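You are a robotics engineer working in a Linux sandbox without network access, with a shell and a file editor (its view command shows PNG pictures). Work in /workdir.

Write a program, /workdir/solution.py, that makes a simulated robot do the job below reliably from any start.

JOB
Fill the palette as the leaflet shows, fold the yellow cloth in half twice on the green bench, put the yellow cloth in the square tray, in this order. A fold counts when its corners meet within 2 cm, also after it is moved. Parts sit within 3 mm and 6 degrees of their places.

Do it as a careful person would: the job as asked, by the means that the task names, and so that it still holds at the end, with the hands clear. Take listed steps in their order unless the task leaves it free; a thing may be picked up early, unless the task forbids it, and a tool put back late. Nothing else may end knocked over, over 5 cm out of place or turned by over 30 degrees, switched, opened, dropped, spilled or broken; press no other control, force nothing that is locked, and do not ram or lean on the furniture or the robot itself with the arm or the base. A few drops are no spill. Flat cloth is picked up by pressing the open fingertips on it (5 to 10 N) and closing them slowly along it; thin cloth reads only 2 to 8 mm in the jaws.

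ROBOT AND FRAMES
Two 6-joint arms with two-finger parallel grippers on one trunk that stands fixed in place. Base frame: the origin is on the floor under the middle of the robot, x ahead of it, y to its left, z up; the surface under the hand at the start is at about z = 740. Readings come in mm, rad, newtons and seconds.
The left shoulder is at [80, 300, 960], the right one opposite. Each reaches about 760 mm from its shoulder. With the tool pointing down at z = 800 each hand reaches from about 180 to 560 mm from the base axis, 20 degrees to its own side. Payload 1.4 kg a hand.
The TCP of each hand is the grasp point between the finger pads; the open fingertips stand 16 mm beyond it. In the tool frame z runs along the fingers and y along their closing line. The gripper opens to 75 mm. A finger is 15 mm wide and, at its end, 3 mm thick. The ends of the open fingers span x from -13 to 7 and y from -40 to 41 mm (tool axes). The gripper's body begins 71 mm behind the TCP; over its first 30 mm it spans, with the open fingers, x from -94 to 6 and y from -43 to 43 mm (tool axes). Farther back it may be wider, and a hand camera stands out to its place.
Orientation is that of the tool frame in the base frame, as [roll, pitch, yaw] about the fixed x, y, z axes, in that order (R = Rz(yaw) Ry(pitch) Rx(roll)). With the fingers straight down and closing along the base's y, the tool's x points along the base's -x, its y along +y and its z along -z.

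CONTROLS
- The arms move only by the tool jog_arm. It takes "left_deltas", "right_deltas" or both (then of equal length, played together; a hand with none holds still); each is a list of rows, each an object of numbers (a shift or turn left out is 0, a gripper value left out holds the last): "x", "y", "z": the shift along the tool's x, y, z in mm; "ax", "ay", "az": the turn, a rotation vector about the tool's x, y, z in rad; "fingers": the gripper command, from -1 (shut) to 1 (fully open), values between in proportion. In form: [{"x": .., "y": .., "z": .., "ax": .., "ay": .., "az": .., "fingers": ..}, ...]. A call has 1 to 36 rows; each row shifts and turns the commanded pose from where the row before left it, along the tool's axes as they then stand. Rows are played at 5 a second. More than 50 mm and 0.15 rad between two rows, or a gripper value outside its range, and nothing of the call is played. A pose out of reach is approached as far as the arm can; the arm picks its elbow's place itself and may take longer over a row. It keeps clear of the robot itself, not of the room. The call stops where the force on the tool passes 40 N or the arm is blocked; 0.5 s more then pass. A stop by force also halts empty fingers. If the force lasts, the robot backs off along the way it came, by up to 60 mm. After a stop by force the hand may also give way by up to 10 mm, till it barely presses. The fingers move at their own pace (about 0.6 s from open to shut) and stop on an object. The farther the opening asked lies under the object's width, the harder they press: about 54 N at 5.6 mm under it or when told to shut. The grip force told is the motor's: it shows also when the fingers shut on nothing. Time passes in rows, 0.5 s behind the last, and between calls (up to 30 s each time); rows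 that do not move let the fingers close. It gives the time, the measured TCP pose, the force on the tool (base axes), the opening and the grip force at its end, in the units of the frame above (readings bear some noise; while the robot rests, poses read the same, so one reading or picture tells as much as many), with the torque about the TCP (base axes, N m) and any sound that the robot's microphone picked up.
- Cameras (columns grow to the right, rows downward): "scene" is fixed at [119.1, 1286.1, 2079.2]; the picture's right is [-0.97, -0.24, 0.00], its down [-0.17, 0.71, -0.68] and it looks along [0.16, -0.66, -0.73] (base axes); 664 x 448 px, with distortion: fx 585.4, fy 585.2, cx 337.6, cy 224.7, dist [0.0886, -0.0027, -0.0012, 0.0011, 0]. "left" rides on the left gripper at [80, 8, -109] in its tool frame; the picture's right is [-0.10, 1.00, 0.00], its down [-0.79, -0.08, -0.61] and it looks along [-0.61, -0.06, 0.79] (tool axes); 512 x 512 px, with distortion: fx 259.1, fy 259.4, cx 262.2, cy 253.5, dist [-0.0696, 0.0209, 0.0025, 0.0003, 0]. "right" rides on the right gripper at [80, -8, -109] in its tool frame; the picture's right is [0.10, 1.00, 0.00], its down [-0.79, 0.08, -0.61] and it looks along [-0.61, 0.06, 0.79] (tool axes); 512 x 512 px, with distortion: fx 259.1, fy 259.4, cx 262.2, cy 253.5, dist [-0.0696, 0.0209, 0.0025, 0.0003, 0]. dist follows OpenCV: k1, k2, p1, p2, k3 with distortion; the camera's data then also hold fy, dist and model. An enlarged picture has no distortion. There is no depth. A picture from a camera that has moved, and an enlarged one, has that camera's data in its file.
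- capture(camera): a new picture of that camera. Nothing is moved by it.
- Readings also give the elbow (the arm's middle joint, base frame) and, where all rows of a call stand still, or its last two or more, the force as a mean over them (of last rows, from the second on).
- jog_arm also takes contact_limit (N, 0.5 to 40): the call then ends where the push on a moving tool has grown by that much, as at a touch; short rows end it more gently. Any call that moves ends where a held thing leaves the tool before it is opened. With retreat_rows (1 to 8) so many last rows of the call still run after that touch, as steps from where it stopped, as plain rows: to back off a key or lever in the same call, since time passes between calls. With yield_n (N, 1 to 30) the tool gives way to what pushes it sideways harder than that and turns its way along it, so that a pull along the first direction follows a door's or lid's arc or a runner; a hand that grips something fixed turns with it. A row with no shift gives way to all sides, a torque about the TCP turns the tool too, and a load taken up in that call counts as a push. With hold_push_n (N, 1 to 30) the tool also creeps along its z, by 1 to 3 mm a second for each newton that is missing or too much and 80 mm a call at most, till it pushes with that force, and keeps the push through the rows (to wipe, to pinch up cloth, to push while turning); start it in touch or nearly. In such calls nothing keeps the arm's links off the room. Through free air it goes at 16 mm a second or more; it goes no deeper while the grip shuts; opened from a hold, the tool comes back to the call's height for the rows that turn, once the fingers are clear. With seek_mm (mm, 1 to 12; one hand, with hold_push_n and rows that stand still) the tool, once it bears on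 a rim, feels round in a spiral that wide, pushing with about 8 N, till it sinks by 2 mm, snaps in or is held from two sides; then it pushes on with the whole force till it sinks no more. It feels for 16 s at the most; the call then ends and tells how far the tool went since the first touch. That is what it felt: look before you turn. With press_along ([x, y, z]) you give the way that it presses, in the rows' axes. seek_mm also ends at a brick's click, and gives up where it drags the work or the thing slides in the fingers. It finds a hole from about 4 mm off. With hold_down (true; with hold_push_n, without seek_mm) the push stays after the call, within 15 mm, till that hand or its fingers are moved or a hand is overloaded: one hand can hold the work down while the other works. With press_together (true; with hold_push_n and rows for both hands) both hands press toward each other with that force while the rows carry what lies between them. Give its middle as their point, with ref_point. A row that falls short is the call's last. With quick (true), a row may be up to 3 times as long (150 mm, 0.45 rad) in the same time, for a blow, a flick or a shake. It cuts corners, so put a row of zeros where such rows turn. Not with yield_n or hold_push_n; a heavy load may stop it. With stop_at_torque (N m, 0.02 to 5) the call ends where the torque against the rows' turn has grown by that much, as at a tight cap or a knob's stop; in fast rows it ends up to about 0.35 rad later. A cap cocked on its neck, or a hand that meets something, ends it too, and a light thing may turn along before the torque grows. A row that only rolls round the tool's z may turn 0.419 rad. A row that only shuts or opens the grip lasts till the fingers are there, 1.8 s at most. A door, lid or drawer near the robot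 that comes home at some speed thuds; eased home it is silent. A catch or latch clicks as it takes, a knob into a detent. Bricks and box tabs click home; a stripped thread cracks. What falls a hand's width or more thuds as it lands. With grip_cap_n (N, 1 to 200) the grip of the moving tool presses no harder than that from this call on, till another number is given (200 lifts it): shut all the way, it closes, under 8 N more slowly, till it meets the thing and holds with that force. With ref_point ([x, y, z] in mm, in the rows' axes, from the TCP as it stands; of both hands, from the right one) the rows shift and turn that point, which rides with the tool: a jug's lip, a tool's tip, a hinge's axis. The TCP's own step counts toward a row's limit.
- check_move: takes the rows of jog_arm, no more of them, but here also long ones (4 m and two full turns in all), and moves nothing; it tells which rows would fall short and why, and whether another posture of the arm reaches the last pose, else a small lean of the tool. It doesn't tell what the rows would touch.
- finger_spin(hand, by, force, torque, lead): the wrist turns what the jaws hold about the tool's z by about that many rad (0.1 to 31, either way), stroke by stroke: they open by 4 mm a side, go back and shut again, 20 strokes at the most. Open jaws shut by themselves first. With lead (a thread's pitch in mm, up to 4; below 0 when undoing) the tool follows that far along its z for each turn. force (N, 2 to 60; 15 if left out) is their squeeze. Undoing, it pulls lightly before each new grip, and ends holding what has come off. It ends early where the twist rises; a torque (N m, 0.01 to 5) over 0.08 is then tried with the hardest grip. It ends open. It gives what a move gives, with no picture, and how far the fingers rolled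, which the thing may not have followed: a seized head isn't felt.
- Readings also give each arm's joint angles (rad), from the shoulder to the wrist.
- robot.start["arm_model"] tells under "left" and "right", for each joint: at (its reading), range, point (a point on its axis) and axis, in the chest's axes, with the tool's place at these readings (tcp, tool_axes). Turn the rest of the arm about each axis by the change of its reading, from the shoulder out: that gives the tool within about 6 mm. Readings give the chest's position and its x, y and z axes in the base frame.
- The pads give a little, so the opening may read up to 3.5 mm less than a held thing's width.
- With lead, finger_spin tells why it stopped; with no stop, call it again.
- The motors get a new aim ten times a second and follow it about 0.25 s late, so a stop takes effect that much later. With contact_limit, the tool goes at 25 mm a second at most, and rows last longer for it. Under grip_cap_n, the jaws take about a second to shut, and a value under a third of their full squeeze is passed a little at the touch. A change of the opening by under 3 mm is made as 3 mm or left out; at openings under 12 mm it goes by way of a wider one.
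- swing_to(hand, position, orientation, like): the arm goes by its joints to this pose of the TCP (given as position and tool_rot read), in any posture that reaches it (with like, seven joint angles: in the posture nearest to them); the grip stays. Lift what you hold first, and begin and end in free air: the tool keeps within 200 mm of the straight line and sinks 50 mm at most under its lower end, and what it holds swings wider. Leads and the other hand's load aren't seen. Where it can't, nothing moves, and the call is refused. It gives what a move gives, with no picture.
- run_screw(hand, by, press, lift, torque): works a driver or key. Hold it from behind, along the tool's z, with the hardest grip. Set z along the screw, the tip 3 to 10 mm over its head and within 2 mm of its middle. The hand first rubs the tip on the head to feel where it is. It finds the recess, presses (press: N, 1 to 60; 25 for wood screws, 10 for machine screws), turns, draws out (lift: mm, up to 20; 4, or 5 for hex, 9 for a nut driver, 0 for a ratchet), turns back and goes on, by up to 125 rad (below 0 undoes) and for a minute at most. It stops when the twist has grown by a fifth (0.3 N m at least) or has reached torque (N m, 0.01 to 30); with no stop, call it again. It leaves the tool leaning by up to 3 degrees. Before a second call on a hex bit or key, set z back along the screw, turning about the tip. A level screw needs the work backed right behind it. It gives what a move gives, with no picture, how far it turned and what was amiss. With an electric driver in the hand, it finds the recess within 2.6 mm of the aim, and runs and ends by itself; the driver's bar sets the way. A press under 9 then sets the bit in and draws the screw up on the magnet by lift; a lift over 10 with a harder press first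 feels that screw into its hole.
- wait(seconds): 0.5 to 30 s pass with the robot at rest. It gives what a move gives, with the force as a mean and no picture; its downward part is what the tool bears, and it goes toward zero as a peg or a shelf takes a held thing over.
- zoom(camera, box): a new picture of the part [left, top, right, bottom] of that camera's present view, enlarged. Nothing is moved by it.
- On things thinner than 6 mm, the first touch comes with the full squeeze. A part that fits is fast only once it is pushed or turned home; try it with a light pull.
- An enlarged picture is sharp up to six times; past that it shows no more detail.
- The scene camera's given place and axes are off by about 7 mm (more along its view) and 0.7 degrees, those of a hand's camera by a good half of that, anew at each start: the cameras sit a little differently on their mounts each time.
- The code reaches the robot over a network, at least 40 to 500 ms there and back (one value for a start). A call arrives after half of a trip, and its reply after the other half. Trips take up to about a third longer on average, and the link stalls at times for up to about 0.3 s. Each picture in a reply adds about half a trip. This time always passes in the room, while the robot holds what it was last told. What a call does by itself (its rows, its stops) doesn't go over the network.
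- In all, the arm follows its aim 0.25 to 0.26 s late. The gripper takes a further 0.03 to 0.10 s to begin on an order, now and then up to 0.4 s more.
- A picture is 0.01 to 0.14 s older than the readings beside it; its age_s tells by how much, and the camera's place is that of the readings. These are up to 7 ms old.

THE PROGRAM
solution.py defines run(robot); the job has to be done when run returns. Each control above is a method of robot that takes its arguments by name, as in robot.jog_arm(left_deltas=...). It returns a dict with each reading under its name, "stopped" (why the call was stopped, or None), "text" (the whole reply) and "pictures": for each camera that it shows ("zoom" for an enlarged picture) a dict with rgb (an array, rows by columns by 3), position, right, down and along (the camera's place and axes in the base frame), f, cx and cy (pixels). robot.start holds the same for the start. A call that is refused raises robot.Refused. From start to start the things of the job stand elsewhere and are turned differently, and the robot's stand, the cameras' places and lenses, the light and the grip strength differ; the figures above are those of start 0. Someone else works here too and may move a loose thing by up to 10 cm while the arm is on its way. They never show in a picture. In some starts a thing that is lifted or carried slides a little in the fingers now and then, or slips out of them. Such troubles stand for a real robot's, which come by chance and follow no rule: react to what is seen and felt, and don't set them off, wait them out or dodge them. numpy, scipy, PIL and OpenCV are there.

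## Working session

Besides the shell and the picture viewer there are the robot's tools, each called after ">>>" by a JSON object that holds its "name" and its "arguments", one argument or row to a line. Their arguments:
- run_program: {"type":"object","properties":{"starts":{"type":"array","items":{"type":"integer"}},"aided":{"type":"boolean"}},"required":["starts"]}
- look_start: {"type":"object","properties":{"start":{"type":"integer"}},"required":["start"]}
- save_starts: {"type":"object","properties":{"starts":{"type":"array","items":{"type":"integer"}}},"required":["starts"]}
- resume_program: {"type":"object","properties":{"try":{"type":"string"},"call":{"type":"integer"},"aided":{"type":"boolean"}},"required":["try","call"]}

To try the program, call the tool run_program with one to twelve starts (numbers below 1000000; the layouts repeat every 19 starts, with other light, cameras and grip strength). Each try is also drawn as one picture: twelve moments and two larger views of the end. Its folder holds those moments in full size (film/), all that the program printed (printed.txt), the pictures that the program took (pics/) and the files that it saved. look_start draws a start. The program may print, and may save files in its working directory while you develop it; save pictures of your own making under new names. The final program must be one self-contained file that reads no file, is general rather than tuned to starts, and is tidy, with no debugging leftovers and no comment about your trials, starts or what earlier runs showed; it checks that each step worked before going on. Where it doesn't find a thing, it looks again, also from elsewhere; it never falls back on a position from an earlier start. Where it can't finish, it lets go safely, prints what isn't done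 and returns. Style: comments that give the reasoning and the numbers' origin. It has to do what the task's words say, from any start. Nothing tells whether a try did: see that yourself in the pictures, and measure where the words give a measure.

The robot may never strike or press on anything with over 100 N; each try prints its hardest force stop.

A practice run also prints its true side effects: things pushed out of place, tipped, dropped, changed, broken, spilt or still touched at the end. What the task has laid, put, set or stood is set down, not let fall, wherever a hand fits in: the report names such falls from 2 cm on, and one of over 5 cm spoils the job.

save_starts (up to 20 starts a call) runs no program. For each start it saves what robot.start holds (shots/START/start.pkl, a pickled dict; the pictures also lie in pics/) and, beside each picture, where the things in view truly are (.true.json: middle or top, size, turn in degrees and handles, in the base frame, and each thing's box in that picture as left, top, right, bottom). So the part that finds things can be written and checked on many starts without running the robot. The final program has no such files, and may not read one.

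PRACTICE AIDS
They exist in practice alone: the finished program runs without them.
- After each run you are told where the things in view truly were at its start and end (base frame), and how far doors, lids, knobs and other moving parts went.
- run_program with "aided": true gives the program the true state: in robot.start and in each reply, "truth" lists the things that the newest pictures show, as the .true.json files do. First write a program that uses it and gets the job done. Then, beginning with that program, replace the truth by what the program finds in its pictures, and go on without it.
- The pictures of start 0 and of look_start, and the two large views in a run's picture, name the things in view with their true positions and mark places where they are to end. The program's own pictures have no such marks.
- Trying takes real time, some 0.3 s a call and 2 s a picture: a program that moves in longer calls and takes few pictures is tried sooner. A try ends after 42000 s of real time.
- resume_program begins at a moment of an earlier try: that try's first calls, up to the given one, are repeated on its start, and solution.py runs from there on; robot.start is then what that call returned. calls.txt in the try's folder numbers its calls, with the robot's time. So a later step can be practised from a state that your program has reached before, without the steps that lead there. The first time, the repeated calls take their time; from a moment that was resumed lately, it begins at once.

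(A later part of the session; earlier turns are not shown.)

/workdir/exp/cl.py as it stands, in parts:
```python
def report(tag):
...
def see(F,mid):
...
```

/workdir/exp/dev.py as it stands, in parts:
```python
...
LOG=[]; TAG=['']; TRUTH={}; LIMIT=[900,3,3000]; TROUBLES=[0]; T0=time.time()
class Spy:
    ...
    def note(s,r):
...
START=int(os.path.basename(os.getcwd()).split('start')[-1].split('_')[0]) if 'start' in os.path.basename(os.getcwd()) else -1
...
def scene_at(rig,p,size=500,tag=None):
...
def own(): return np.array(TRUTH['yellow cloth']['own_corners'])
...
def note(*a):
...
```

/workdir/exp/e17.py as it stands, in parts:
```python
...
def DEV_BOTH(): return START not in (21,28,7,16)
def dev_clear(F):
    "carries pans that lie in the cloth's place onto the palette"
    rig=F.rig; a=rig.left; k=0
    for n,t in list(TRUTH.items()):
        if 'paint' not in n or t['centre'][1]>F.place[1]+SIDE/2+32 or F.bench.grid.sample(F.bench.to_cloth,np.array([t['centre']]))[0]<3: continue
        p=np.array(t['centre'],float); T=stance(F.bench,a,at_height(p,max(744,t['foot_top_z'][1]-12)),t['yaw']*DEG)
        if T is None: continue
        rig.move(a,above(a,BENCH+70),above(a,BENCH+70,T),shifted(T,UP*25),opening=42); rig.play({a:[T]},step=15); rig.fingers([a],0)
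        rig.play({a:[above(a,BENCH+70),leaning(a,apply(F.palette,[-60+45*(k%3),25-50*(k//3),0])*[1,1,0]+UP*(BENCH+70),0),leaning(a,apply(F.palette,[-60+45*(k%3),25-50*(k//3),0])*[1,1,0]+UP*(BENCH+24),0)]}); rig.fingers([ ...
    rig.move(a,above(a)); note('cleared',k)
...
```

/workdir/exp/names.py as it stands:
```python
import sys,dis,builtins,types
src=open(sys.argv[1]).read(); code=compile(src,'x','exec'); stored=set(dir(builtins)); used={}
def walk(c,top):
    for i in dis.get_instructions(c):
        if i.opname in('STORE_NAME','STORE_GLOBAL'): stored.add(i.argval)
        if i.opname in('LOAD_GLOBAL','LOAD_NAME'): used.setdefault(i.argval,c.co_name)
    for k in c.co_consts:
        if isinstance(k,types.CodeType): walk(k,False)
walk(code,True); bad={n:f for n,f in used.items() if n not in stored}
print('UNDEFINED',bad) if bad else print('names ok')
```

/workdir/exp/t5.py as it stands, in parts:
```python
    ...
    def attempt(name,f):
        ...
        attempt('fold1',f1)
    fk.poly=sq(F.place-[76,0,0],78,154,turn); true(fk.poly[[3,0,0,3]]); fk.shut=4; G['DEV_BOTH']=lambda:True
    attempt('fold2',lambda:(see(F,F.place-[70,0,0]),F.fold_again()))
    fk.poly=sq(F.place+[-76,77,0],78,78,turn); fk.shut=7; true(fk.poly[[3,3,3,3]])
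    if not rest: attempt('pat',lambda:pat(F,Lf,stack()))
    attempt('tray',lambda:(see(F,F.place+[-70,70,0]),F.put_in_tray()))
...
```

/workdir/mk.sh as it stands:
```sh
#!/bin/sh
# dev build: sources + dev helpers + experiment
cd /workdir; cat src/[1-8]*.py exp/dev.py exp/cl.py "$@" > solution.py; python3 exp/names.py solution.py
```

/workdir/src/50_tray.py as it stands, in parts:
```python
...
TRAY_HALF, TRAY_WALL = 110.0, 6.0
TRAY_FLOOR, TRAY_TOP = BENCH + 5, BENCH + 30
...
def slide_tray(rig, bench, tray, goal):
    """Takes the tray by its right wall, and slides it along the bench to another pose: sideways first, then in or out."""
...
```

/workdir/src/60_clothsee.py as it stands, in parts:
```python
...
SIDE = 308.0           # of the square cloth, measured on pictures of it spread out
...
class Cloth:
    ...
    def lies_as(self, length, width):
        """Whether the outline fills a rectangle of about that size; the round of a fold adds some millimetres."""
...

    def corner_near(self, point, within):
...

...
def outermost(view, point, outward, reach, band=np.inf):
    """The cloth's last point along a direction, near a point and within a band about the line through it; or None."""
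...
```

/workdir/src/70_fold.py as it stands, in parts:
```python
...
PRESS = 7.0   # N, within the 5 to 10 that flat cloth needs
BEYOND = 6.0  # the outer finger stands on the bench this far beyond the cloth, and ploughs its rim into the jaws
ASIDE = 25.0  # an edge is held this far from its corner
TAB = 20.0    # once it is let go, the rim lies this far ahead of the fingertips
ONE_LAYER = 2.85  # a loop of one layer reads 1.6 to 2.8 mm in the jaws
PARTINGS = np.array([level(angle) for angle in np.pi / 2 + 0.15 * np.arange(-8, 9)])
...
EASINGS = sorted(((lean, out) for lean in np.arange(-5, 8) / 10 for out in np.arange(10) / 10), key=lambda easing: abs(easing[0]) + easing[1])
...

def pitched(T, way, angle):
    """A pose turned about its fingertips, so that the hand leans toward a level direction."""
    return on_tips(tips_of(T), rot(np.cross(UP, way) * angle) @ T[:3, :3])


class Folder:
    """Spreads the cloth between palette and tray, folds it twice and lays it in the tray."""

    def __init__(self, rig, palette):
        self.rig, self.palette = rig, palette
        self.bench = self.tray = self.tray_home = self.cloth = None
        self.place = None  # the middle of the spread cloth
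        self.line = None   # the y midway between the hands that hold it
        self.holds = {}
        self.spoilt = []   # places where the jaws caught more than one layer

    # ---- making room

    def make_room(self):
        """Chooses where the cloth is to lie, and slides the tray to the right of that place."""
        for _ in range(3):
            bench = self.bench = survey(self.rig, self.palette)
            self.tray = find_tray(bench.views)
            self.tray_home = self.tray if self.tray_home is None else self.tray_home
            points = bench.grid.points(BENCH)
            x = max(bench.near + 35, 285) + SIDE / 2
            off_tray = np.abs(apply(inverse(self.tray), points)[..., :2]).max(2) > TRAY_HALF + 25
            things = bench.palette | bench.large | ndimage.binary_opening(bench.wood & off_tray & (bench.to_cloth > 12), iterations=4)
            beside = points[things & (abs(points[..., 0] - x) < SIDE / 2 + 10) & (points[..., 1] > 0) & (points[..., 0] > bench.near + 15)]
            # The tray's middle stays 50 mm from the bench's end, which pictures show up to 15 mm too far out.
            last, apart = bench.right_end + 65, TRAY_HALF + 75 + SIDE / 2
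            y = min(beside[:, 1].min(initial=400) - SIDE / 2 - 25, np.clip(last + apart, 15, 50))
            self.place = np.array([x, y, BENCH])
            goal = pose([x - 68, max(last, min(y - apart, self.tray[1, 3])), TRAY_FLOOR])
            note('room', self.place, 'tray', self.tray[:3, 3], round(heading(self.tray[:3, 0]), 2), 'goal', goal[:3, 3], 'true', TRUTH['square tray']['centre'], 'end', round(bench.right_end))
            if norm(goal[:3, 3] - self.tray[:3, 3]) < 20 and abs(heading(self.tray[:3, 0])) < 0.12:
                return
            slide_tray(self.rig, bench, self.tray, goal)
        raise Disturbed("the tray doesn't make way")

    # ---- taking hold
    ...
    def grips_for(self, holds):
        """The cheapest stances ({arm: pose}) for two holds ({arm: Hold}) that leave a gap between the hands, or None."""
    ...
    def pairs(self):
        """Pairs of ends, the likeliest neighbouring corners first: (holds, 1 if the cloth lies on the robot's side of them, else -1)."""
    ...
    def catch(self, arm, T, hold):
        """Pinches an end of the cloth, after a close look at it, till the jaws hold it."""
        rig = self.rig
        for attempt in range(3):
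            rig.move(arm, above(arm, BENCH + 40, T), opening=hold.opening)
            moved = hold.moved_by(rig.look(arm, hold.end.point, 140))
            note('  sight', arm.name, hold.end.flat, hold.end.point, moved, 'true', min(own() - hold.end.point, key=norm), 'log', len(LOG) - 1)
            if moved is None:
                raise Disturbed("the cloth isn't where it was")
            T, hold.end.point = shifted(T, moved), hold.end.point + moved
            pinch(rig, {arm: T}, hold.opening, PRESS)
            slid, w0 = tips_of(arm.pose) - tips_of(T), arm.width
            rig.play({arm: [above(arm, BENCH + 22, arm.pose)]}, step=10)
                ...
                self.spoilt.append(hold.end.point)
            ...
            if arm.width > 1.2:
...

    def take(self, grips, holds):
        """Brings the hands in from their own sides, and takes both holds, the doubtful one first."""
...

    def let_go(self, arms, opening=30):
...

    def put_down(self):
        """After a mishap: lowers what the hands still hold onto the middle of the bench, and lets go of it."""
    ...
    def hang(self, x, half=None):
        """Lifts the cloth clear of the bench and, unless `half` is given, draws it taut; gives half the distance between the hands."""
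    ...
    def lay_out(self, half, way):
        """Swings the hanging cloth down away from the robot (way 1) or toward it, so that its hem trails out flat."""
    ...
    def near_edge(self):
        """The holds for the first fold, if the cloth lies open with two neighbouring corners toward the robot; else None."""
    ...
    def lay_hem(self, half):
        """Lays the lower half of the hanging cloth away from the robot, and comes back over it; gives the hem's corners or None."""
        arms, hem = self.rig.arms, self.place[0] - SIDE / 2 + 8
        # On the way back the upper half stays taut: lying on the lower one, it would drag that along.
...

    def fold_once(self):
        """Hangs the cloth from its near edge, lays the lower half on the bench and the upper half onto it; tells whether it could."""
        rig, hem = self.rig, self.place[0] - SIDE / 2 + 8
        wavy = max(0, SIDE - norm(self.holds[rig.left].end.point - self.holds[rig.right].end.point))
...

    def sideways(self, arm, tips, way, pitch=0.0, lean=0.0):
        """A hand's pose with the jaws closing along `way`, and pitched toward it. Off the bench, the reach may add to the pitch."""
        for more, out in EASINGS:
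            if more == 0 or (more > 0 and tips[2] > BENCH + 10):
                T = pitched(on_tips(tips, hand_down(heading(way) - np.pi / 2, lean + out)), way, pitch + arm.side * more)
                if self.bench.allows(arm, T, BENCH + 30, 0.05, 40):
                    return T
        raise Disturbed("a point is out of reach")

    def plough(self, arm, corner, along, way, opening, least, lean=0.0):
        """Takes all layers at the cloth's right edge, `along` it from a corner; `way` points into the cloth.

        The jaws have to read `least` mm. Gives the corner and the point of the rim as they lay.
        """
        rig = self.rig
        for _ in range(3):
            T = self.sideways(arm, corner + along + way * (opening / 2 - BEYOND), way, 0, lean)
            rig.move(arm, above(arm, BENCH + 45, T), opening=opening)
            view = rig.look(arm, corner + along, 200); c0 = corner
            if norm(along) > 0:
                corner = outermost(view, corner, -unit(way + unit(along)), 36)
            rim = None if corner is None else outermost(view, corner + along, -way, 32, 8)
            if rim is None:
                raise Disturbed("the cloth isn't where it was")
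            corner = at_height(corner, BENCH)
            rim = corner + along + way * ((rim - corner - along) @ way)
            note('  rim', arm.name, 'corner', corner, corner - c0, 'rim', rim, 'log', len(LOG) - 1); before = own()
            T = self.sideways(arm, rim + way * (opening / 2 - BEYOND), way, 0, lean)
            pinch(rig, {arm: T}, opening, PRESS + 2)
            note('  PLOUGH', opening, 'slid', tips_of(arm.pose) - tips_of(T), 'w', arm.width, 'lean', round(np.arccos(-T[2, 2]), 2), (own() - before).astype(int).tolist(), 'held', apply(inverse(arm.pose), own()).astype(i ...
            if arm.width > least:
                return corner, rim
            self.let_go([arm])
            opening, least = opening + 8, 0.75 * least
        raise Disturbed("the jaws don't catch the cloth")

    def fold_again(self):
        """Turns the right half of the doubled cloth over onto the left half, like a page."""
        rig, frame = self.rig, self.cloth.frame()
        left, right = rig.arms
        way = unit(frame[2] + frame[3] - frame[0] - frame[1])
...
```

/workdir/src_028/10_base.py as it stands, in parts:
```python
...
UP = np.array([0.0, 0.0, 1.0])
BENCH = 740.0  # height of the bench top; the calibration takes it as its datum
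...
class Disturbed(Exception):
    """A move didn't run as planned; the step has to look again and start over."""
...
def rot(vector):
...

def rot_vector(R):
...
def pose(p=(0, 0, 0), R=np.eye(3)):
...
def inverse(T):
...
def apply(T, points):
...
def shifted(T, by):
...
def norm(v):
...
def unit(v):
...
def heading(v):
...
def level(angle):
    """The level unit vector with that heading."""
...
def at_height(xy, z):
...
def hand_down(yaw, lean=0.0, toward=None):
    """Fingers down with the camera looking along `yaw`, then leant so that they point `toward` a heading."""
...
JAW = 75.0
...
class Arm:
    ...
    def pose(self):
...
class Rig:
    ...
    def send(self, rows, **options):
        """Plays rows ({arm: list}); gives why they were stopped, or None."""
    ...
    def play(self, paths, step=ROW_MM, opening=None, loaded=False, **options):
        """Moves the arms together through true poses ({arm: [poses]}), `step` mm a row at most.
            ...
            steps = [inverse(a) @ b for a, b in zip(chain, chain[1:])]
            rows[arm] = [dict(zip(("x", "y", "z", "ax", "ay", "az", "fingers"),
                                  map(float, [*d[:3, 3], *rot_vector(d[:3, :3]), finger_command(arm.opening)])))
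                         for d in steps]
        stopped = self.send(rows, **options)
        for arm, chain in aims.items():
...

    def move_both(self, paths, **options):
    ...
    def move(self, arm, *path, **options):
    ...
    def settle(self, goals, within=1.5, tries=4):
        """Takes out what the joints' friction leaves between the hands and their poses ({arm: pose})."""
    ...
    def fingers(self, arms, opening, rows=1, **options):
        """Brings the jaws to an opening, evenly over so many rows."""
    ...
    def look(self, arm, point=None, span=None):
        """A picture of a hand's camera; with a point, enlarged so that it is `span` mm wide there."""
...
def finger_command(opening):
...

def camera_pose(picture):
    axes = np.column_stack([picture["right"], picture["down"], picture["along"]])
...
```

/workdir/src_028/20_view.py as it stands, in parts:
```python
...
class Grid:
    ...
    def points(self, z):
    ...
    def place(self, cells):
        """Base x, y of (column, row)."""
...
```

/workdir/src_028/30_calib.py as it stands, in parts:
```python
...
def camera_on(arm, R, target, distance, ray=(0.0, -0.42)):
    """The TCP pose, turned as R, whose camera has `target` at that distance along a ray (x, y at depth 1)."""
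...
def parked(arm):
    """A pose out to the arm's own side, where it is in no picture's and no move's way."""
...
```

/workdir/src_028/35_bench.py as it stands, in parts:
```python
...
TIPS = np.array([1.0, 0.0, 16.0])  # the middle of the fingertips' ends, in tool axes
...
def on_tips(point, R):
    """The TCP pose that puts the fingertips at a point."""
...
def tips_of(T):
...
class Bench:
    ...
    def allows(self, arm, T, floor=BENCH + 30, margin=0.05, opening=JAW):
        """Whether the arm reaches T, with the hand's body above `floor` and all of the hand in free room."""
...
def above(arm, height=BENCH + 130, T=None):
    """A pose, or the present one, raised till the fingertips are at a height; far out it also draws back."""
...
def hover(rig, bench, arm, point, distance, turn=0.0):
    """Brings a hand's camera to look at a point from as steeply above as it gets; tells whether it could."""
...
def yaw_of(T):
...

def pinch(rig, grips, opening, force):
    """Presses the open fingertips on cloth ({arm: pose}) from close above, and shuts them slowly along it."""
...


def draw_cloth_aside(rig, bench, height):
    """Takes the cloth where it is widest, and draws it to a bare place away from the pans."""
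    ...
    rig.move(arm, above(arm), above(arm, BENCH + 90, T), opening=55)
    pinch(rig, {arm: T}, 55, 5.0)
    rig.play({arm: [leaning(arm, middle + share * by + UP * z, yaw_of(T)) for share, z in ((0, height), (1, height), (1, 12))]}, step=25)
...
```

View /workdir/v/a.png

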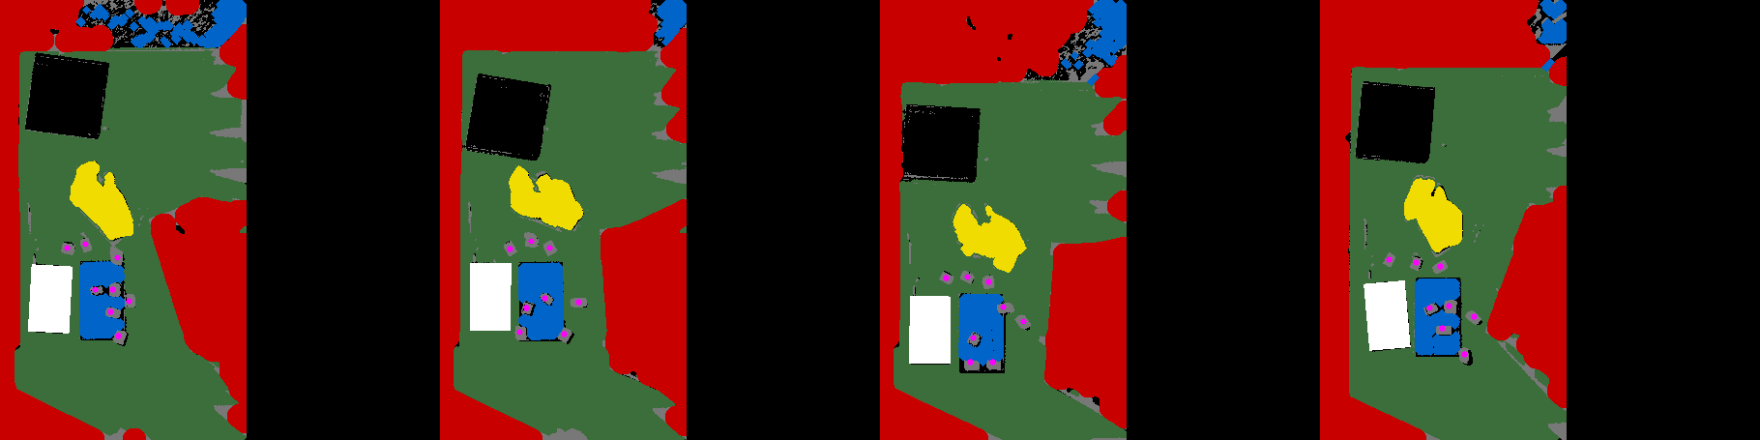

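```bash
cd /workdir; cp -r src src_029; python3 - <<'E'
import re
p='src/35_bench.py'; s=open(p).read()
a=s.index('def pinch('); b=s.index('def draw_cloth_aside')
s=s[:a]+'''def pitched(T, way, angle):
    """A pose turned about its fingertips, so that the hand leans toward a level direction."""
    return on_tips(tips_of(T), rot(np.cross(UP, way) * angle) @ T[:3, :3])


def tilt_for(step, opening):
    """The tilt at which one fingertip stands `step` mm lower than the other; by 0.17 rad the cloth is caught."""
    return min(np.arctan2(step, opening + 3), 0.17)


def pinch(rig, arm, T, opening, force, way=None, step=0.0):
    """Presses the open fingertips on cloth from close above, and shuts them slowly along it.

    A level hand takes only the top layer. To take all layers at a rim that is `step` mm thick, the
    outer finger is kept that much lower, on the bench, and ploughs `way` toward the inner one.
    """
    way = level(heading(T[:3, 1])) if way is None else way
    T = pitched(T, -way, tilt_for(step, opening))
    rig.move(arm, shifted(T, UP * 10), step=20, opening=opening)
    rig.settle({arm: shifted(T, UP * 10)}, 1.5, 3)
    rig.play({arm: [shifted(T, -UP * 2)]}, step=6)
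    down, forward, axis = np.array([-UP, way * (step > 0) * FOLLOW, np.cross(way, UP)]) @ T[:3, :3]

    def press(widths, turns):
        rows = [row(forward * go / 2, axis * turn, width) for width, turn, go in zip(widths, turns, -np.diff(widths, prepend=widths[0]))]
        return rig.send({arm: rows}, hold_push_n=force, press_along=down.tolist(), ref_point=TIPS.tolist())

    press([opening] * 7, [0] * 7)  # the soft joints take two seconds to build up the push, and tilt the hand as they do
    for _ in range(3):
        widths = [opening, *np.linspace(opening, 0, int(opening / 4) + 1), 0]  # the jaws mangle steps under 3 mm
        tilt = np.arcsin(arm.pose[2, 1] * np.sign(arm.pose[:3, 1] @ way))
        stopped = press(widths, np.diff([tilt] + [tilt_for(step, width) for width in widths]))
        # The robot takes a ridge that shifts in the jaws for a thing that it has lost, and stops.
        if "left the tool" not in (stopped or ""):
            break
        opening = arm.width
    arm.opening, arm.aim = 0, arm.read


'''+s[b:]
s=s.replace("pinch(rig, {arm: T}, 55, 5.0)","pinch(rig, arm, T, 55, 5.0)")
open(p,'w').write(s)

p='src/10_base.py'; s=open(p).read()
s=s.replace('''            rows[arm] = [dict(zip(("x", "y", "z", "ax", "ay", "az", "fingers"),
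                                  map(float, [*d[:3, 3], *rot_vector(d[:3, :3]), finger_command(arm.opening)])))
                         for d in steps]
''','''            rows[arm] = [row(d[:3, 3], rot_vector(d[:3, :3]), arm.opening) for d in steps]
''')
s=s.replace('''def camera_pose(''','''def row(shift, turn, opening):
    return dict(zip(("x", "y", "z", "ax", "ay", "az", "fingers"), map(float, [*shift, *turn, finger_command(opening)])))


def camera_pose(''')
open(p,'w').write(s)

p='src/70_fold.py'; s=open(p).read()
a=s.index('def pitched('); b=s.index('class Folder')
s=s[:a]+s[b:]
s=s.replace("pinch(rig, {arm: T}, hold.opening, PRESS)","pinch(rig, arm, T, hold.opening, PRESS)")
s=s.replace("TAB = 20.0    # once it is let go, the rim lies this far ahead of the fingertips","TAB = 14.0    # once it is let go, the rim lies this far ahead of the fingertips\nHOOK = 27.0   # and this far, where it was turned over and has to unroll")
s=s.replace('''        self.line = None   #''','''        self.hem = None    # the x of the folded cloth's near edge
        self.line = None   #''')
a=s.index("            x = max(bench.near + 35, 285)"); b=s.index("            note('room'")
s=s[:a]+'''            self.hem = max(bench.near + 35, 285)  # nearer than that, a hand's camera meets the robot
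            x, y = points[..., 0], points[..., 1]
            off_tray = np.abs(apply(inverse(self.tray), points)[..., :2]).max(2) > TRAY_HALF + 25
            board = ndimage.binary_opening(bench.wood & off_tray & (bench.to_cloth > 12), iterations=4)
            left_end = y[(bench.palette | board) & (x > 240) & (x < self.hem + SIDE) & (y > 0)].min(initial=400)
            # The tray's middle stays 50 mm from the bench's end, which pictures show up to 15 mm too far out.
            last, apart = bench.right_end + 65, TRAY_HALF + 75 + SIDE / 2
            middle = min(left_end - SIDE / 2 - 18, np.clip(last + apart, 30, 50))
            # Where the leaflet stands close, the open cloth has to lie nearer than the folded one.
            far = bench.far[abs(y[:, 0] - middle) < SIDE / 2].min()
            self.place = np.array([np.clip(far - SIDE - 10, max(bench.near + 35, 245), self.hem) + SIDE / 2, middle, BENCH])
            goal = pose([self.hem + 86, max(last, min(middle - apart, self.tray[1, 3])), TRAY_FLOOR])
'''+s[b:]
s=s.replace("arms, hem = self.rig.arms, self.place[0] - SIDE / 2 + 8","arms, hem = self.rig.arms, self.hem + 8").replace("rig, hem = self.rig, self.place[0] - SIDE / 2 + 8","rig, hem = self.rig, self.hem + 8")
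a=s.index("    def sideways(")
s=s[:a]+'''    def sideways(self, arm, tips, way, pitch=0.0, lean=0.0):
        """A hand's pose with the jaws closing along `way`, and pitched toward it; more, or leant outward, where the reach needs it."""
        for more, out in EASINGS:
            T = pitched(on_tips(tips, hand_down(heading(way) - np.pi / 2, lean + out)), way, pitch + arm.side * more)
            if more >= 0 and self.bench.allows(arm, T, BENCH + 30, 0.05, 24):
                return T
        raise Disturbed("a point is out of reach")

    def ploughing(self, arm, rim, way, opening, lean):
        """The level stance from which a hand ploughs a rim, leant outward as far as the whole stroke needs."""
        for out, turn in sorted(((out, turn) for out in np.arange(15) / 20 for turn in (0, 0.15, 0.3)), key=lambda each: each[0] + 2 * each[1]):
            T = on_tips(rim + way * (opening / 2 - BEYOND), hand_down(heading(way) - np.pi / 2 + turn, lean + out))
            stroke = [pitched(shifted(T, way * go + UP * up), -way, tilt) for go, up, tilt in ((-3, -5, 0.07), (-3, 12, 0.07), (opening / 4, 0, 0.17))]
            if all(self.bench.allows(arm, each, BENCH + 25, 0.04, opening) for each in stroke):
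                return T
        raise Disturbed("the cloth's rim is out of reach")

    def plough(self, arm, corner, along, way, opening, layers, lean=0.0):
        """Takes all layers at the cloth's right edge, `along` it from a corner; `way` points into the cloth. Gives the corner as it lay."""
        rig = self.rig
        for _ in range(3):
            T = self.ploughing(arm, corner + along, way, opening, lean)
            rig.move(arm, above(arm, BENCH + 45, T), opening=opening)
            view = rig.look(arm, corner + along, 200); c0 = corner
            if norm(along) > 0:
                corner = outermost(view, corner, -unit(way + unit(along)), 45)
            rim = None if corner is None else outermost(view, corner + along, -way, 40, 8)
            if rim is None:
                raise Disturbed("the cloth isn't where it was")
            corner = at_height(corner, BENCH)
            rim = corner + along + way * ((rim - corner - along) @ way)
            note('  rim', arm.name, 'corner', corner, corner - c0, 'rim', rim, 'log', len(LOG) - 1); before = own()
            T = self.ploughing(arm, rim, way, opening, lean)
            pinch(rig, arm, T, opening, PRESS + 2, level(yaw_of(T) + np.pi / 2), LAYER * layers)
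            note('  PLOUGH', opening, 'slid', tips_of(arm.pose) - tips_of(T), 'w', arm.width, 'lean', round(np.arccos(-T[2, 2]), 2), round(yaw_of(T), 2), (own() - before).astype(int).tolist(), 'held', apply(inverse(arm.pose), own()).astype(int).tolist())
            if arm.width > 1.4 * LAYER * layers:
                return corner
            self.let_go([arm])
            opening += 6
        raise Disturbed("the jaws don't catch the cloth")

    def fold_again(self):
        """Turns the right half of the doubled cloth over onto the left half, like a page."""
        rig, frame = self.rig, self.cloth.frame()
        left, right = rig.arms
        way = unit(frame[2] + frame[3] - frame[0] - frame[1])
        far = np.cross(way, UP)
        lower = self.cloth.corner_near(frame[3], 30)
        lower = frame[3] + UP * 6 if lower is None else lower.point + UP * np.clip(lower.height, 0, 20)
        waiting = self.sideways(right, frame[1] - way * 130 + UP * 110, way, 0, -0.3)
        rig.move_both({left: [above(left), self.sideways(left, frame[0] + way * 60 + far * 30 + UP * 110, way)],
                       right: [above(right), waiting]}, opening=40)
        corner = self.plough(left, frame[0], far * DEV_ALONG, way, 40, 2)
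        starts = {left: at_height(tips_of(left.pose), BENCH)}
        # Pitched, the left hand makes room for the right one.
        rig.move(left, *[self.sideways(left, starts[left] + way * go + UP * up, way, pitch) for go, up, pitch in ((2, 12, 0.1), (8, 30, 0.85))], step=15)
        report('  lifted')
        self.plough(right, frame[1], -far * 22, way, 38, 2, -0.3)
        starts[right] = at_height(tips_of(right.pose), BENCH)
        rig.move(right, self.sideways(right, starts[right] + way * 6 + UP * 28, way, -0.1, -0.3), step=15)

        def over(share, up):
            turns = {left: (0.85 + 0.1 * share, 0.0), right: (-0.3 - 0.1 * share, 0.3 * share - 0.2)}
            ends = {arm: at_height(lower, BENCH) - way * HOOK + far * ((start - corner) @ far) for arm, start in starts.items()}
            return {arm: self.sideways(arm, start + share * (ends[arm] - start) + UP * up, way, *turns[arm]) for arm, start in starts.items()}

        def go(*stations, step=22):
            rig.move_both({arm: [over(*station)[arm] for station in stations] for arm in starts}, step=step)
            if min(left.width, right.width) < 1:
                raise Disturbed("the cloth slipped out of a hand")

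        # The arc is some 20 mm lower than a circle, which is what the round of the fold takes up.
        go((0.12, 62), (0.3, 95), (0.5, 105), (0.72, 98), (0.85, 74), (0.9, 56))
        seen = outermost(rig.look(left, lower, 220), lower, unit(way - far), 50)
        report('  close'); note('   lower', lower, 'seen', seen, 'log', len(LOG) - 1)
        lower = lower if seen is None else seen
        go((0.96, 38), (1, 20), step=12)
        rig.settle(over(1, 20), 2, 2)
        report('  over'); note('   tips', [tips_of(arm.pose) for arm in starts]); scene_at(rig, lower, 330); rig.look(left, lower, 200)
        # The left hand draws back along its fingers, which unrolls the loop that it held.
        rig.fingers([right], 24, 2)
        rig.move(right, shifted(right.pose, UP * 8 - right.pose[:3, 2] * 40), step=12)
        rig.fingers([left], 22, 2); report('  open')
        rig.move(left, shifted(left.pose, way * 45 + UP * DEV_RISE), step=10)
        report('  free')
        rig.move_both({arm: [above(arm, BENCH + 100, shifted(arm.pose, way * arm.side * 30))] for arm in starts})
        return lower

    def put_in_tray(self):
        """Takes the folded cloth by its last fold, where no corner is, and draws it over the tray's wall."""
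        rig, arm, frame = self.rig, self.rig.right, self.cloth.frame()
        way, across = unit(frame[2] + frame[3] - frame[0] - frame[1]), self.tray[:3, 1]
        rig.move_both({rig.left: [above(rig.left), parked(rig.left)], arm: [above(arm), self.sideways(arm, (frame[0] + frame[1]) / 2 + UP * 110, way)]})
        self.plough(arm, (frame[0] + frame[1]) / 2, np.zeros(3), way, 44, 4)
        start = at_height(tips_of(arm.pose), BENCH)
        rig.move(arm, self.sideways(arm, start - way * 10 + UP * 35, way), step=15)
        report('  lifted'); scene_at(rig, start, 380)
        stations = [(TRAY_HALF + 40, 50), (TRAY_HALF - 20, 55), (-35, 45), (-58, 15)]
        rig.move(arm, *[self.sideways(arm, self.tray[:3, 3] + across * along + UP * up, across) for along, up in stations[:2]], step=22)
        report('  wall')
        rig.move(arm, *[self.sideways(arm, self.tray[:3, 3] + across * along + UP * up, across) for along, up in stations[2:]], step=16)
        report('  laid'); note('   tips', tips_of(arm.pose), 'tray', self.tray[:3, 3], TRUTH['square tray']['centre'], 'w', arm.width)
        self.let_go([arm], 26)
'''
s=s.replace("ONE_LAYER = 2.85","LAYER = 1.0   # the cloth's thickness under a finger\nONE_LAYER = 2.85")
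open(p,'w').write(s)
E
cat > exp/e19.py <<'E'
ORDER=[0,2,4,6,7,9,10,12,14,19,21,28]; N=ORDER.index(START) if START in ORDER else 0
FOLLOW=[1.0,1.0,0.4][N%3]; DEV_ALONG=[30,42][N//2%2]; DEV_RISE=[12,32][N%2]
E
sed -n '2,5p;7,16p' exp/e17.py >> exp/e19.py; cat >> exp/e19.py <<'E'
def stack(): 
    C=own(); return at_height(C.mean(0),BENCH)
def pat(F,arm,p,force=4):
    rig=F.rig; T=F.sideways(arm,p+UP*8,np.array([0,1.,0]))
    rig.move(arm,above(arm,BENCH+70),above(arm,BENCH+70,T),shifted(T,UP*30),opening=0); rig.move(arm,T,step=12,loaded=True)
    rig.send({arm:[{'fingers':-1.0}]*6},hold_push_n=force); arm.aim=arm.read; report('  patting'); rig.move(arm,above(arm,BENCH+60,arm.pose),step=20)
def views(F,arm,p):
    rig=F.rig
    for yaw,lean in ((0.3,0.0),(-1.3,0.35)):
        T=camera_on(arm,hand_down(yaw,lean),p,190,(0,-0.35)); T=above(arm,BENCH+60,T)
        if F.bench.allows(arm,T,BENCH+40,0.04): rig.move(arm,T,opening=JAW); rig.look(arm,p,150)
def main(rig,pal):
    LIMIT[:]=[rig.robot.time+520,3,time.time()-T0+3700]; F=Folder(rig,pal); L,R=rig.arms
    TAG[0]='room'; F.make_room(); mid=F.bench.grid.points(BENCH)[F.bench.cloth].mean(0); dev_clear(F)
    for rnd in range(5):
        TAG[0]='round%d'%rnd
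        try:
            see(F,mid); holds=F.near_edge(); grips=holds and F.grips_for(holds); note('NEAR',holds is not None,grips is not None)
            if grips:
                TAG[0]='fold1'; F.take(grips,holds); mid=F.place
                if F.fold_once(): break
                continue
            for k,(holds,way) in enumerate(F.pairs()[:8]):
                grips=F.grips_for(holds)
                if grips: break
            note('PAIR',k,way,[(bool(h.end.flat),round(float(h.end.merit),1),int(norm(own()-h.end.point).argmin()),round(norm(own()-h.end.point).min())) for h in holds.values()])
            F.take(grips,holds); F.lay_out(F.hang(F.place[0]-100*way),way); mid=F.place
        except Disturbed as e:
            note('TROUBLE',e,[(f.name,f.lineno) for f in traceback.extract_tb(e.__traceback__)][1:]); F.put_down(); mid=F.cloth.middle
    else: print('not flat'); return
    c=see(F,at_height([F.hem+80,F.place[1]],BENCH)); D=report('FOLD1'); print('rounds',rnd,'fold1',np.round(D[:2]),c.lies_as(SIDE,SIDE/2),'call',rig.robot.calls,round(time.time()-T0))
    if D[1]>60: return
    TAG[0]='fold2'; low=F.fold_again(); TAG[0]='stack'; rig.move(R,above(R),parked(R)); views(F,L,low)
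    D=report('FOLD2'); print('fold2',FOLLOW,DEV_ALONG,DEV_RISE,np.round(D),'call',rig.robot.calls,round(time.time()-T0))
    if D[-1]<80:
        TAG[0]='pat'; pat(F,L,at_height(low+[14,-12,0],BENCH)); views(F,L,low); print('pat',np.round(report('PAT')))
    TAG[0]='square'; c=see(F,low+[75,-75,0]); note('  square',c.lies_as(SIDE/2,SIDE/2))
    if D[-1]>80: return
    TAG[0]='tray'; F.put_in_tray()
    rig.move(R,above(R)); hover(rig,F.bench,R,F.tray[:3,3],330); rig.look(R,F.tray[:3,3],300); rig.look(R); print('tray',np.round(report('TRAY')),'call',rig.robot.calls)
    TAG[0]='home'; slide_tray(rig,F.bench,F.tray,F.tray_home); print('home',np.round(report('HOME')),np.round(F.tray_home[:2,3]-TRUTH['square tray']['centre'][:2]))
E
sed -n 1,20p exp/e19.py; ./mk.sh exp/e19.py; ls runs | grep -E "^(009|026|028|017)"
```

```text
ORDER=[0,2,4,6,7,9,10,12,14,19,21,28]; N=ORDER.index(START) if START in ORDER else 0
FOLLOW=[1.0,1.0,0.4][N%3]; DEV_ALONG=[30,42][N//2%2]; DEV_RISE=[12,32][N%2]
def DEV_HEM(corners):
    C=own(); H=C[np.argsort(C[:,2])[:2]]
    note('   hem',[(t,t-min(H,key=lambda p:norm(p-t))) for t in corners.values()],'log',len(LOG)-2)
def DEV_BOTH(): return START not in (21,28,7,16)
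    "carries pans that lie in the cloth's place onto the palette"
    rig=F.rig; a=rig.left; k=0
    for n,t in list(TRUTH.items()):
        if 'paint' not in n or t['centre'][1]>F.place[1]+SIDE/2+32 or F.bench.grid.sample(F.bench.to_cloth,np.array([t['centre']]))[0]<3: continue
        p=np.array(t['centre'],float); T=stance(F.bench,a,at_height(p,max(744,t['foot_top_z'][1]-12)),t['yaw']*DEG)
        if T is None: continue
        rig.move(a,above(a,BENCH+70),above(a,BENCH+70,T),shifted(T,UP*25),opening=42); rig.play({a:[T]},step=15); rig.fingers([a],0)
        rig.play({a:[above(a,BENCH+70),leaning(a,apply(F.palette,[-60+45*(k%3),25-50*(k//3),0])*[1,1,0]+UP*(BENCH+70),0),leaning(a,apply(F.palette,[-60+45*(k%3),25-50*(k//3),0])*[1,1,0]+UP*(BENCH+24),0)]}); rig.fingers([a],45); k+=1
    rig.move(a,above(a)); note('cleared',k)
def stack(): 
def stack(): 
    C=own(); return at_height(C.mean(0),BENCH)
def pat(F,arm,p,force=4):
    rig=F.rig; T=F.sideways(arm,p+UP*8,np.array([0,1.,0]))
009_start1
009_start10
009_start13
009_start15
009_start3
009_start30
009_start4
009_start9
017_start1
017_start10
017_start12
017_start15
017_start16
017_start2
017_start3
017_start5
017_start6
017_start8
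026_start0
026_start10
026_start13
026_start14
026_start16
026_start17
026_start2
026_start3
026_start4
026_start6
026_start7
026_start9
028_start10
028_start13
028_start14
028_start16
028_start17
028_start2
028_start21
028_start22
028_start28
028_start3
028_start7
028_start9Traceback (most recent call last):
  File "/workdir/exp/names.py", line 2, in <module>
    src=open(sys.argv[1]).read(); code=compile(src,'x','exec'); stored=set(dir(builtins)); used={}
                                       ~~~~~~~^^^^^^^^^^^^^^^^
  File "x", line 2280
    "carries pans that lie in the cloth's place onto the palette"
IndentationError: unexpected indent
```

```bash
cd /workdir; python3 - <<'E'
s=open('exp/e19.py').read()
s=s.replace("def DEV_BOTH(): return START not in (21,28,7,16)\n","def dev_clear(F):\n").replace("def stack(): \ndef stack(): ","def stack(): ")
s=s.replace("np.array([t['centre']]))[0]<3: continue","np.array([t['centre']]))[0]<1 or t['centre'][1]>F.palette[1,3]-112 and t['centre'][1]>F.place[1]+SIDE/2+20: continue")
open('exp/e19.py','w').write(s)
s=open('exp/t5.py').read()
s=s.replace("sq(F.place-[76,0,0],78,154,turn)","sq(at_height([F.hem+77+float(os.environ.get('DX',0)),F.place[1]],740),78,154,turn)").replace("sq(F.place+[-76,77,0]","sq(at_height([F.hem+77,F.place[1]+77],740)")
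s=s.replace("lambda:pat(F,Lf,stack())","lambda:(rig.move(R,above(R),parked(R)),views(F,Lf,stack()),pat(F,Lf,stack()))").replace("fk.shut=7","fk.shut=8")
s=s.replace("    attempt('fold2',","    os.system('rm -f notes.txt')\n    attempt('fold2',").replace("    if not rest: attempt('pat'","    os.system('grep -h PLOUGH notes.txt | cut -c1-70')\n    if not rest: attempt('pat'")
open('exp/t5.py','w').write(s)
E
./mk.sh exp/e19.py; python3 exp/t5.py 029:0 029:7 029:9 029:13 029:9:-33 029:9:-33:0.12 029:9:-33:-0.12 029:9:-9 029:9:50:0.1
```

```text
names ok
  PLOUGH 40 slid [ 1.4 21.6 -1.1] w 4 lean 0.1 0.0 [[0, 0, 0], [0, 0, 
  PLOUGH 38 slid [ 0.1 21.  -0.7] w 4 lean 0.3 0.0 [[0, 0, 0], [0, 0, 
  PLOUGH 40 slid [ 1.2 21.4 -0.6] w 4 lean 0.0 0.0 [[0, 0, 0], [0, 0, 
  PLOUGH 38 slid [ 0.6 20.7 -1.2] w 4 lean 0.3 0.0 [[0, 0, 0], [0, 0, 
  PLOUGH 40 slid [ 0.1  9.7 -1.8] w 4 lean 0.1 0.0 [[0, 0, 0], [0, 0, 
  PLOUGH 38 slid [-0.3  9.5 -1.9] w 4 lean 0.3 0.0 [[0, 0, 0], [0, 0, 
  PLOUGH 40 slid [-0.3 21.6 -0.5] w 4 lean 0.0 0.0 [[0, 0, 0], [0, 0, 
  PLOUGH 38 slid [-0.  20.7 -0.9] w 4 lean 0.3 0.0 [[0, 0, 0], [0, 0, 
  PLOUGH 40 slid [ 0.1  9.6 -1.7] w 4 lean 0.4 0.0 [[0, 0, 0], [0, 0, 
  PLOUGH 38 slid [-0.3  9.4 -1.9] w 4 lean 0.3 0.0 [[0, 0, 0], [0, 0, 
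  PLOUGH 40 slid [-0.9  9.5 -1.8] w 4 lean 0.05 0.1 [[0, 0, 0], [0, 0,
  PLOUGH 38 slid [-1.3  9.4 -1.9] w 4 lean 0.25 0.1 [[0, 0, 0], [0, 0,
   room ok 12 {'wrist': (322, 1), 'x': (294, 4), 'gap': (99, 1)}
0 [404.  30. 740.] [ 301. -294.  745.] [ 371. -309.  745.] 160 -450 [781. 805. 862. 862. 706. 568.]
   clear ok 34 {'gap': (99, 7), 'wrist': (542, 20), 'x': (269, 10)}
   take ok 28 {'gap': (40, 36), 'wrist': (215, 35), 'x': (353, 37)}
   lay ok 13 {'gap': (44, 40), 'wrist': (215, 40), 'x': (418, 40)}
True
   fold1 ok 58 {'wrist': (196, 75), 'x': (185, 65), 'gap': (74, 70)}
   fold2 ok 53 {'gap': (18, 119), 'wrist': (220, 92), 'x': (203, 108)}
   pat ok 24 {'wrist': (372, 131), 'x': (227, 135), 'gap': (99, 131)}
   tray ok 34 {'gap': (99, 142), 'wrist': (322, 148), 'x': (263, 159)}
   home ok 10 {'gap': (99, 166), 'wrist': (935, 166), 'x': (303, 171)}
   room ok 13 {'wrist': (309, 1), 'x': (297, 4), 'gap': (99, 1)}
7 [434.  30. 740.] [ 304. -231.  745.] [ 371. -309.  745.] 163 -453 [451. 793. 820. 862. 862. 607.]
   clear ok 33 {'gap': (99, 7), 'wrist': (567, 17), 'x': (268, 8)}
   take ok 28 {'gap': (57, 39), 'wrist': (223, 39), 'x': (305, 39)}
   lay ok 13 {'gap': (53, 41), 'wrist': (222, 41), 'x': (306, 40)}
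True
   fold1 ok 58 {'wrist': (185, 70), 'x': (214, 62), 'gap': (75, 70)}
   fold2 ok 54 {'gap': (23, 119), 'wrist': (209, 92), 'x': (215, 110)}
   pat ok 24 {'wrist': (364, 131), 'x': (228, 135), 'gap': (99, 131)}
   tray ok 34 {'gap': (99, 142), 'wrist': (311, 148), 'x': (263, 159)}
   home ok 11 {'gap': (99, 166), 'wrist': (893, 171), 'x': (308, 171)}
   room ok 11 {'wrist': (353, 1), 'x': (357, 1), 'gap': (99, 1)}
9 [439.  30. 740.] [ 394. -240.  745.] [ 371. -309.  745.] 241 -405 [451. 862. 862. 862. 862. 862.]
   clear ok 12 {'gap': (99, 7), 'wrist': (605, 7), 'x': (374, 10)}
   take ok 28 {'gap': (43, 25), 'wrist': (240, 26), 'x': (399, 20)}
   lay ok 13 {'gap': (44, 30), 'wrist': (240, 30), 'x': (400, 30)}
True
   fold1 ok 57 {'wrist': (195, 65), 'x': (220, 55), 'gap': (74, 60)}
   fold2 ok 54 {'gap': (22, 109), 'wrist': (220, 82), 'x': (203, 99)}
   pat ok 24 {'wrist': (369, 121), 'x': (221, 125), 'gap': (99, 121)}
   tray ok 35 {'gap': (99, 132), 'wrist': (322, 138), 'x': (263, 149)}
   home ok 10 {'gap': (99, 156), 'wrist': (926, 161), 'x': (340, 159)}
   room ok 14 {'gap': (99, 1), 'wrist': (602, 1), 'x': (276, 4)}
13 [439.  50. 740.] [ 283. -156.  745.] [ 371. -286.  745.] 160 -351 [451. 451. 796. 862. 814. 862.]
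   clear ok 1 {}
   take ok 27 {'gap': (67, 24), 'wrist': (241, 24), 'x': (324, 12)}
   lay ok 12 {'gap': (67, 25), 'wrist': (241, 25), 'x': (325, 25)}
True
   fold1 ok 58 {'wrist': (189, 60), 'x': (220, 47), 'gap': (74, 47)}
   fold2 ok 54 {'gap': (23, 104), 'wrist': (213, 77), 'x': (214, 95)}
   pat ok 23 {'wrist': (361, 116), 'x': (225, 120), 'gap': (99, 116)}
   tray ok 35 {'gap': (99, 127), 'wrist': (317, 133), 'x': (263, 144)}
   home ok 12 {'gap': (99, 151), 'wrist': (823, 156), 'x': (280, 156)}
   room ok 11 {'wrist': (353, 1), 'x': (357, 1), 'gap': (99, 1)}
9 [439.  30. 740.] [ 394. -240.  745.] [ 371. -309.  745.] 241 -405 [451. 862. 862. 862. 862. 862.]
   fold2 Disturbed("the cloth's rim is out of reach") [('fold_again', 2116), ('plough', 2085), ('ploughing', 2079)]
   tray ok 38 {'wrist': (281, 19), 'x': (263, 35), 'gap': (99, 19)}
   home ok 10 {'gap': (99, 42), 'wrist': (926, 47), 'x': (340, 45)}
   room ok 11 {'wrist': (353, 1), 'x': (357, 1), 'gap': (99, 1)}
9 [439.  30. 740.] [ 394. -240.  745.] [ 371. -309.  745.] 241 -405 [451. 862. 862. 862. 862. 862.]
   fold2 Disturbed("the cloth's rim is out of reach") [('fold_again', 2116), ('plough', 2085), ('ploughing', 2079)]
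   tray ok 38 {'wrist': (283, 19), 'x': (268, 34), 'gap': (99, 19)}
   home ok 10 {'gap': (99, 42), 'wrist': (926, 47), 'x': (340, 45)}
   room ok 11 {'wrist': (353, 1), 'x': (357, 1), 'gap': (99, 1)}
9 [439.  30. 740.] [ 394. -240.  745.] [ 371. -309.  745.] 241 -405 [451. 862. 862. 862. 862. 862.]
   fold2 Disturbed("the cloth's rim is out of reach") [('fold_again', 2116), ('plough', 2085), ('ploughing', 2079)]
   tray ok 38 {'wrist': (292, 19), 'x': (250, 35), 'gap': (99, 19)}
   home ok 10 {'gap': (99, 42), 'wrist': (926, 47), 'x': (340, 45)}
   room ok 11 {'wrist': (353, 1), 'x': (357, 1), 'gap': (99, 1)}
9 [439.  30. 740.] [ 394. -240.  745.] [ 371. -309.  745.] 241 -405 [451. 862. 862. 862. 862. 862.]
   fold2 ok 56 {'gap': (22, 34), 'wrist': (233, 32), 'x': (164, 24)}
   tray ok 34 {'gap': (99, 47), 'wrist': (316, 52), 'x': (263, 63)}
   home ok 10 {'gap': (99, 70), 'wrist': (926, 75), 'x': (340, 73)}
   room ok 11 {'wrist': (353, 1), 'x': (357, 1), 'gap': (99, 1)}
9 [439.  30. 740.] [ 394. -240.  745.] [ 371. -309.  745.] 241 -405 [451. 862. 862. 862. 862. 862.]
   fold2 ok 53 {'gap': (20, 34), 'wrist': (227, 33), 'x': (186, 44)}
   tray ok 36 {'wrist': (322, 52), 'x': (267, 62), 'gap': (99, 47)}
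   home ok 10 {'gap': (99, 70), 'wrist': (926, 75), 'x': (340, 73)}
```

```bash
cd /workdir; python3 - <<'E'
p='src/70_fold.py'; s=open(p).read()
s=s.replace("for turn in (0, 0.15, 0.3)), key=lambda each: each[0] + 2 * each[1])","for turn in np.arange(6) * -0.15), key=lambda each: each[0] - 1.5 * each[1])")
s=s.replace("left_end - SIDE / 2 - 18","left_end - SIDE / 2 - 10")
s=s.replace('''        rig.move(left, *[self.sideways(left, starts[left] + way * go + UP * up, way, pitch) for go, up, pitch in ((2, 12, 0.1), (8, 30, 0.85))], step=15)''',
'''        rig.move(left, shifted(left.pose, UP * 12), self.sideways(left, starts[left] + way * 8 + UP * 30, way, 0.85), step=15)''')
open(p,'w').write(s)
E
./mk.sh exp/e19.py; python3 exp/t5.py 029:9:-33 029:9:-33:0.12 029:9:-33:-0.12 029:9:-20 029:9:-9 029:9:5 | grep -v "room\|home\|^9"; DX=-20 python3 exp/t5.py 029:9:-33 029:9:-9 029:9:30 | grep -v "room\|home\|^9";  DX=25 python3 exp/t5.py 029:9:-33 029:9:-9 029:9:55 | grep -v "room\|home\|^9"
```

```text
names ok
  PLOUGH 40 slid [ 2.9  9.2 -1.7] w 4 lean 0.45 -0.3 [[0, 0, 0], [0, 0
  PLOUGH 38 slid [-0.3  9.4 -1.9] w 4 lean 0.3 0.0 [[0, 0, 0], [0, 0, 
  PLOUGH 40 slid [ 1.8  9.4 -1.6] w 4 lean 0.55 -0.18 [[0, 0, 0], [0, 
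  PLOUGH 38 slid [-1.4  9.3 -2. ] w 4 lean 0.3 0.12 [[0, 0, 0], [0, 0,
  PLOUGH 40 slid [ 5.4  8.1 -1.7] w 4 lean 0.35 -0.57 [[0, 0, 0], [0, 
  PLOUGH 38 slid [ 0.9  9.4 -1.9] w 4 lean 0.3 -0.12 [[0, 0, 0], [0, 0
  PLOUGH 40 slid [ 0.1  9.5 -1.7] w 4 lean 0.45 0.0 [[0, 0, 0], [0, 0,
  PLOUGH 38 slid [-0.3  9.4 -1.9] w 4 lean 0.3 0.0 [[0, 0, 0], [0, 0, 
  PLOUGH 40 slid [ 0.1  9.6 -1.7] w 4 lean 0.4 0.0 [[0, 0, 0], [0, 0, 
  PLOUGH 38 slid [-0.3  9.4 -1.9] w 4 lean 0.3 0.0 [[0, 0, 0], [0, 0, 
  PLOUGH 40 slid [ 0.2  9.6 -1.7] w 4 lean 0.3 0.0 [[0, 0, 0], [0, 0, 
  PLOUGH 38 slid [-0.3  9.5 -2. ] w 4 lean 0.3 0.0 [[0, 0, 0], [0, 0, 
   fold2 ok 54 {'gap': (19, 34), 'wrist': (230, 31), 'x': (154, 24)}
   tray ok 34 {'gap': (99, 47), 'wrist': (316, 52), 'x': (263, 63)}
   fold2 ok 54 {'gap': (21, 34), 'wrist': (231, 31), 'x': (163, 24)}
   tray ok 34 {'gap': (99, 47), 'wrist': (316, 52), 'x': (268, 62)}
   fold2 ok 53 {'gap': (20, 34), 'wrist': (230, 29), 'x': (152, 24)}
   tray ok 34 {'gap': (99, 47), 'wrist': (316, 52), 'x': (250, 63)}
   fold2 ok 55 {'gap': (22, 34), 'wrist': (233, 33), 'x': (159, 25)}
   tray ok 34 {'gap': (99, 47), 'wrist': (316, 52), 'x': (263, 63)}
   fold2 ok 56 {'gap': (22, 34), 'wrist': (233, 32), 'x': (164, 25)}
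   tray ok 34 {'gap': (99, 47), 'wrist': (316, 52), 'x': (263, 63)}
   fold2 ok 55 {'gap': (22, 34), 'wrist': (233, 32), 'x': (175, 24)}
   tray ok 34 {'wrist': (317, 52), 'x': (263, 63), 'gap': (99, 47)}
  PLOUGH 40 slid [ 5.7  8.  -1.6] w 4 lean 0.35 -0.6 [[0, 0, 0], [0, 0
  PLOUGH 38 slid [-0.3  9.5 -2. ] w 4 lean 0.3 0.0 [[0, 0, 0], [0, 0, 
  PLOUGH 40 slid [ 3.   9.2 -1.7] w 4 lean 0.25 -0.3 [[0, 0, 0], [0, 0
  PLOUGH 38 slid [-0.2  9.5 -1.9] w 4 lean 0.3 0.0 [[0, 0, 0], [0, 0, 
  PLOUGH 40 slid [ 0.1  9.6 -1.8] w 4 lean 0.0 0.0 [[0, 0, 0], [0, 0, 
  PLOUGH 38 slid [-0.2  9.5 -1.9] w 4 lean 0.3 0.0 [[0, 0, 0], [0, 0, 
   fold2 ok 54 {'gap': (17, 34), 'wrist': (228, 33), 'x': (151, 24)}
   tray ok 34 {'gap': (99, 47), 'wrist': (316, 52), 'x': (263, 63)}
   fold2 ok 54 {'gap': (19, 34), 'wrist': (231, 33), 'x': (155, 24)}
   tray ok 34 {'gap': (99, 47), 'wrist': (316, 52), 'x': (263, 63)}
   fold2 ok 56 {'gap': (22, 34), 'wrist': (228, 25), 'x': (194, 25)}
   tray ok 35 {'wrist': (322, 52), 'x': (263, 63), 'gap': (99, 47)}
  PLOUGH 40 slid [ 1.6  9.4 -1.6] w 4 lean 0.55 -0.15 [[0, 0, 0], [0, 
  PLOUGH 38 slid [-0.3  9.5 -2. ] w 4 lean 0.3 0.0 [[0, 0, 0], [0, 0, 
  PLOUGH 40 slid [ 0.   9.5 -1.7] w 4 lean 0.45 0.0 [[0, 0, 0], [0, 0,
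  PLOUGH 38 slid [-0.3  9.5 -2. ] w 4 lean 0.3 0.0 [[0, 0, 0], [0, 0, 
  PLOUGH 40 slid [ 0.1  9.7 -1.8] w 4 lean 0.05 0.0 [[0, 0, 0], [0, 0,
  PLOUGH 38 slid [-0.4  9.5 -1.9] w 4 lean 0.25 0.0 [[0, 0, 0], [0, 0,
   fold2 ok 54 {'gap': (23, 34), 'wrist': (232, 29), 'x': (171, 25)}
   tray ok 34 {'gap': (99, 47), 'wrist': (316, 52), 'x': (263, 63)}
   fold2 ok 56 {'gap': (24, 34), 'wrist': (232, 29), 'x': (183, 25)}
   tray ok 34 {'wrist': (316, 52), 'x': (263, 63), 'gap': (99, 47)}
   fold2 ok 54 {'gap': (19, 29), 'wrist': (226, 25), 'x': (233, 23)}
   tray ok 35 {'wrist': (322, 52), 'x': (263, 63), 'gap': (99, 47)}
```

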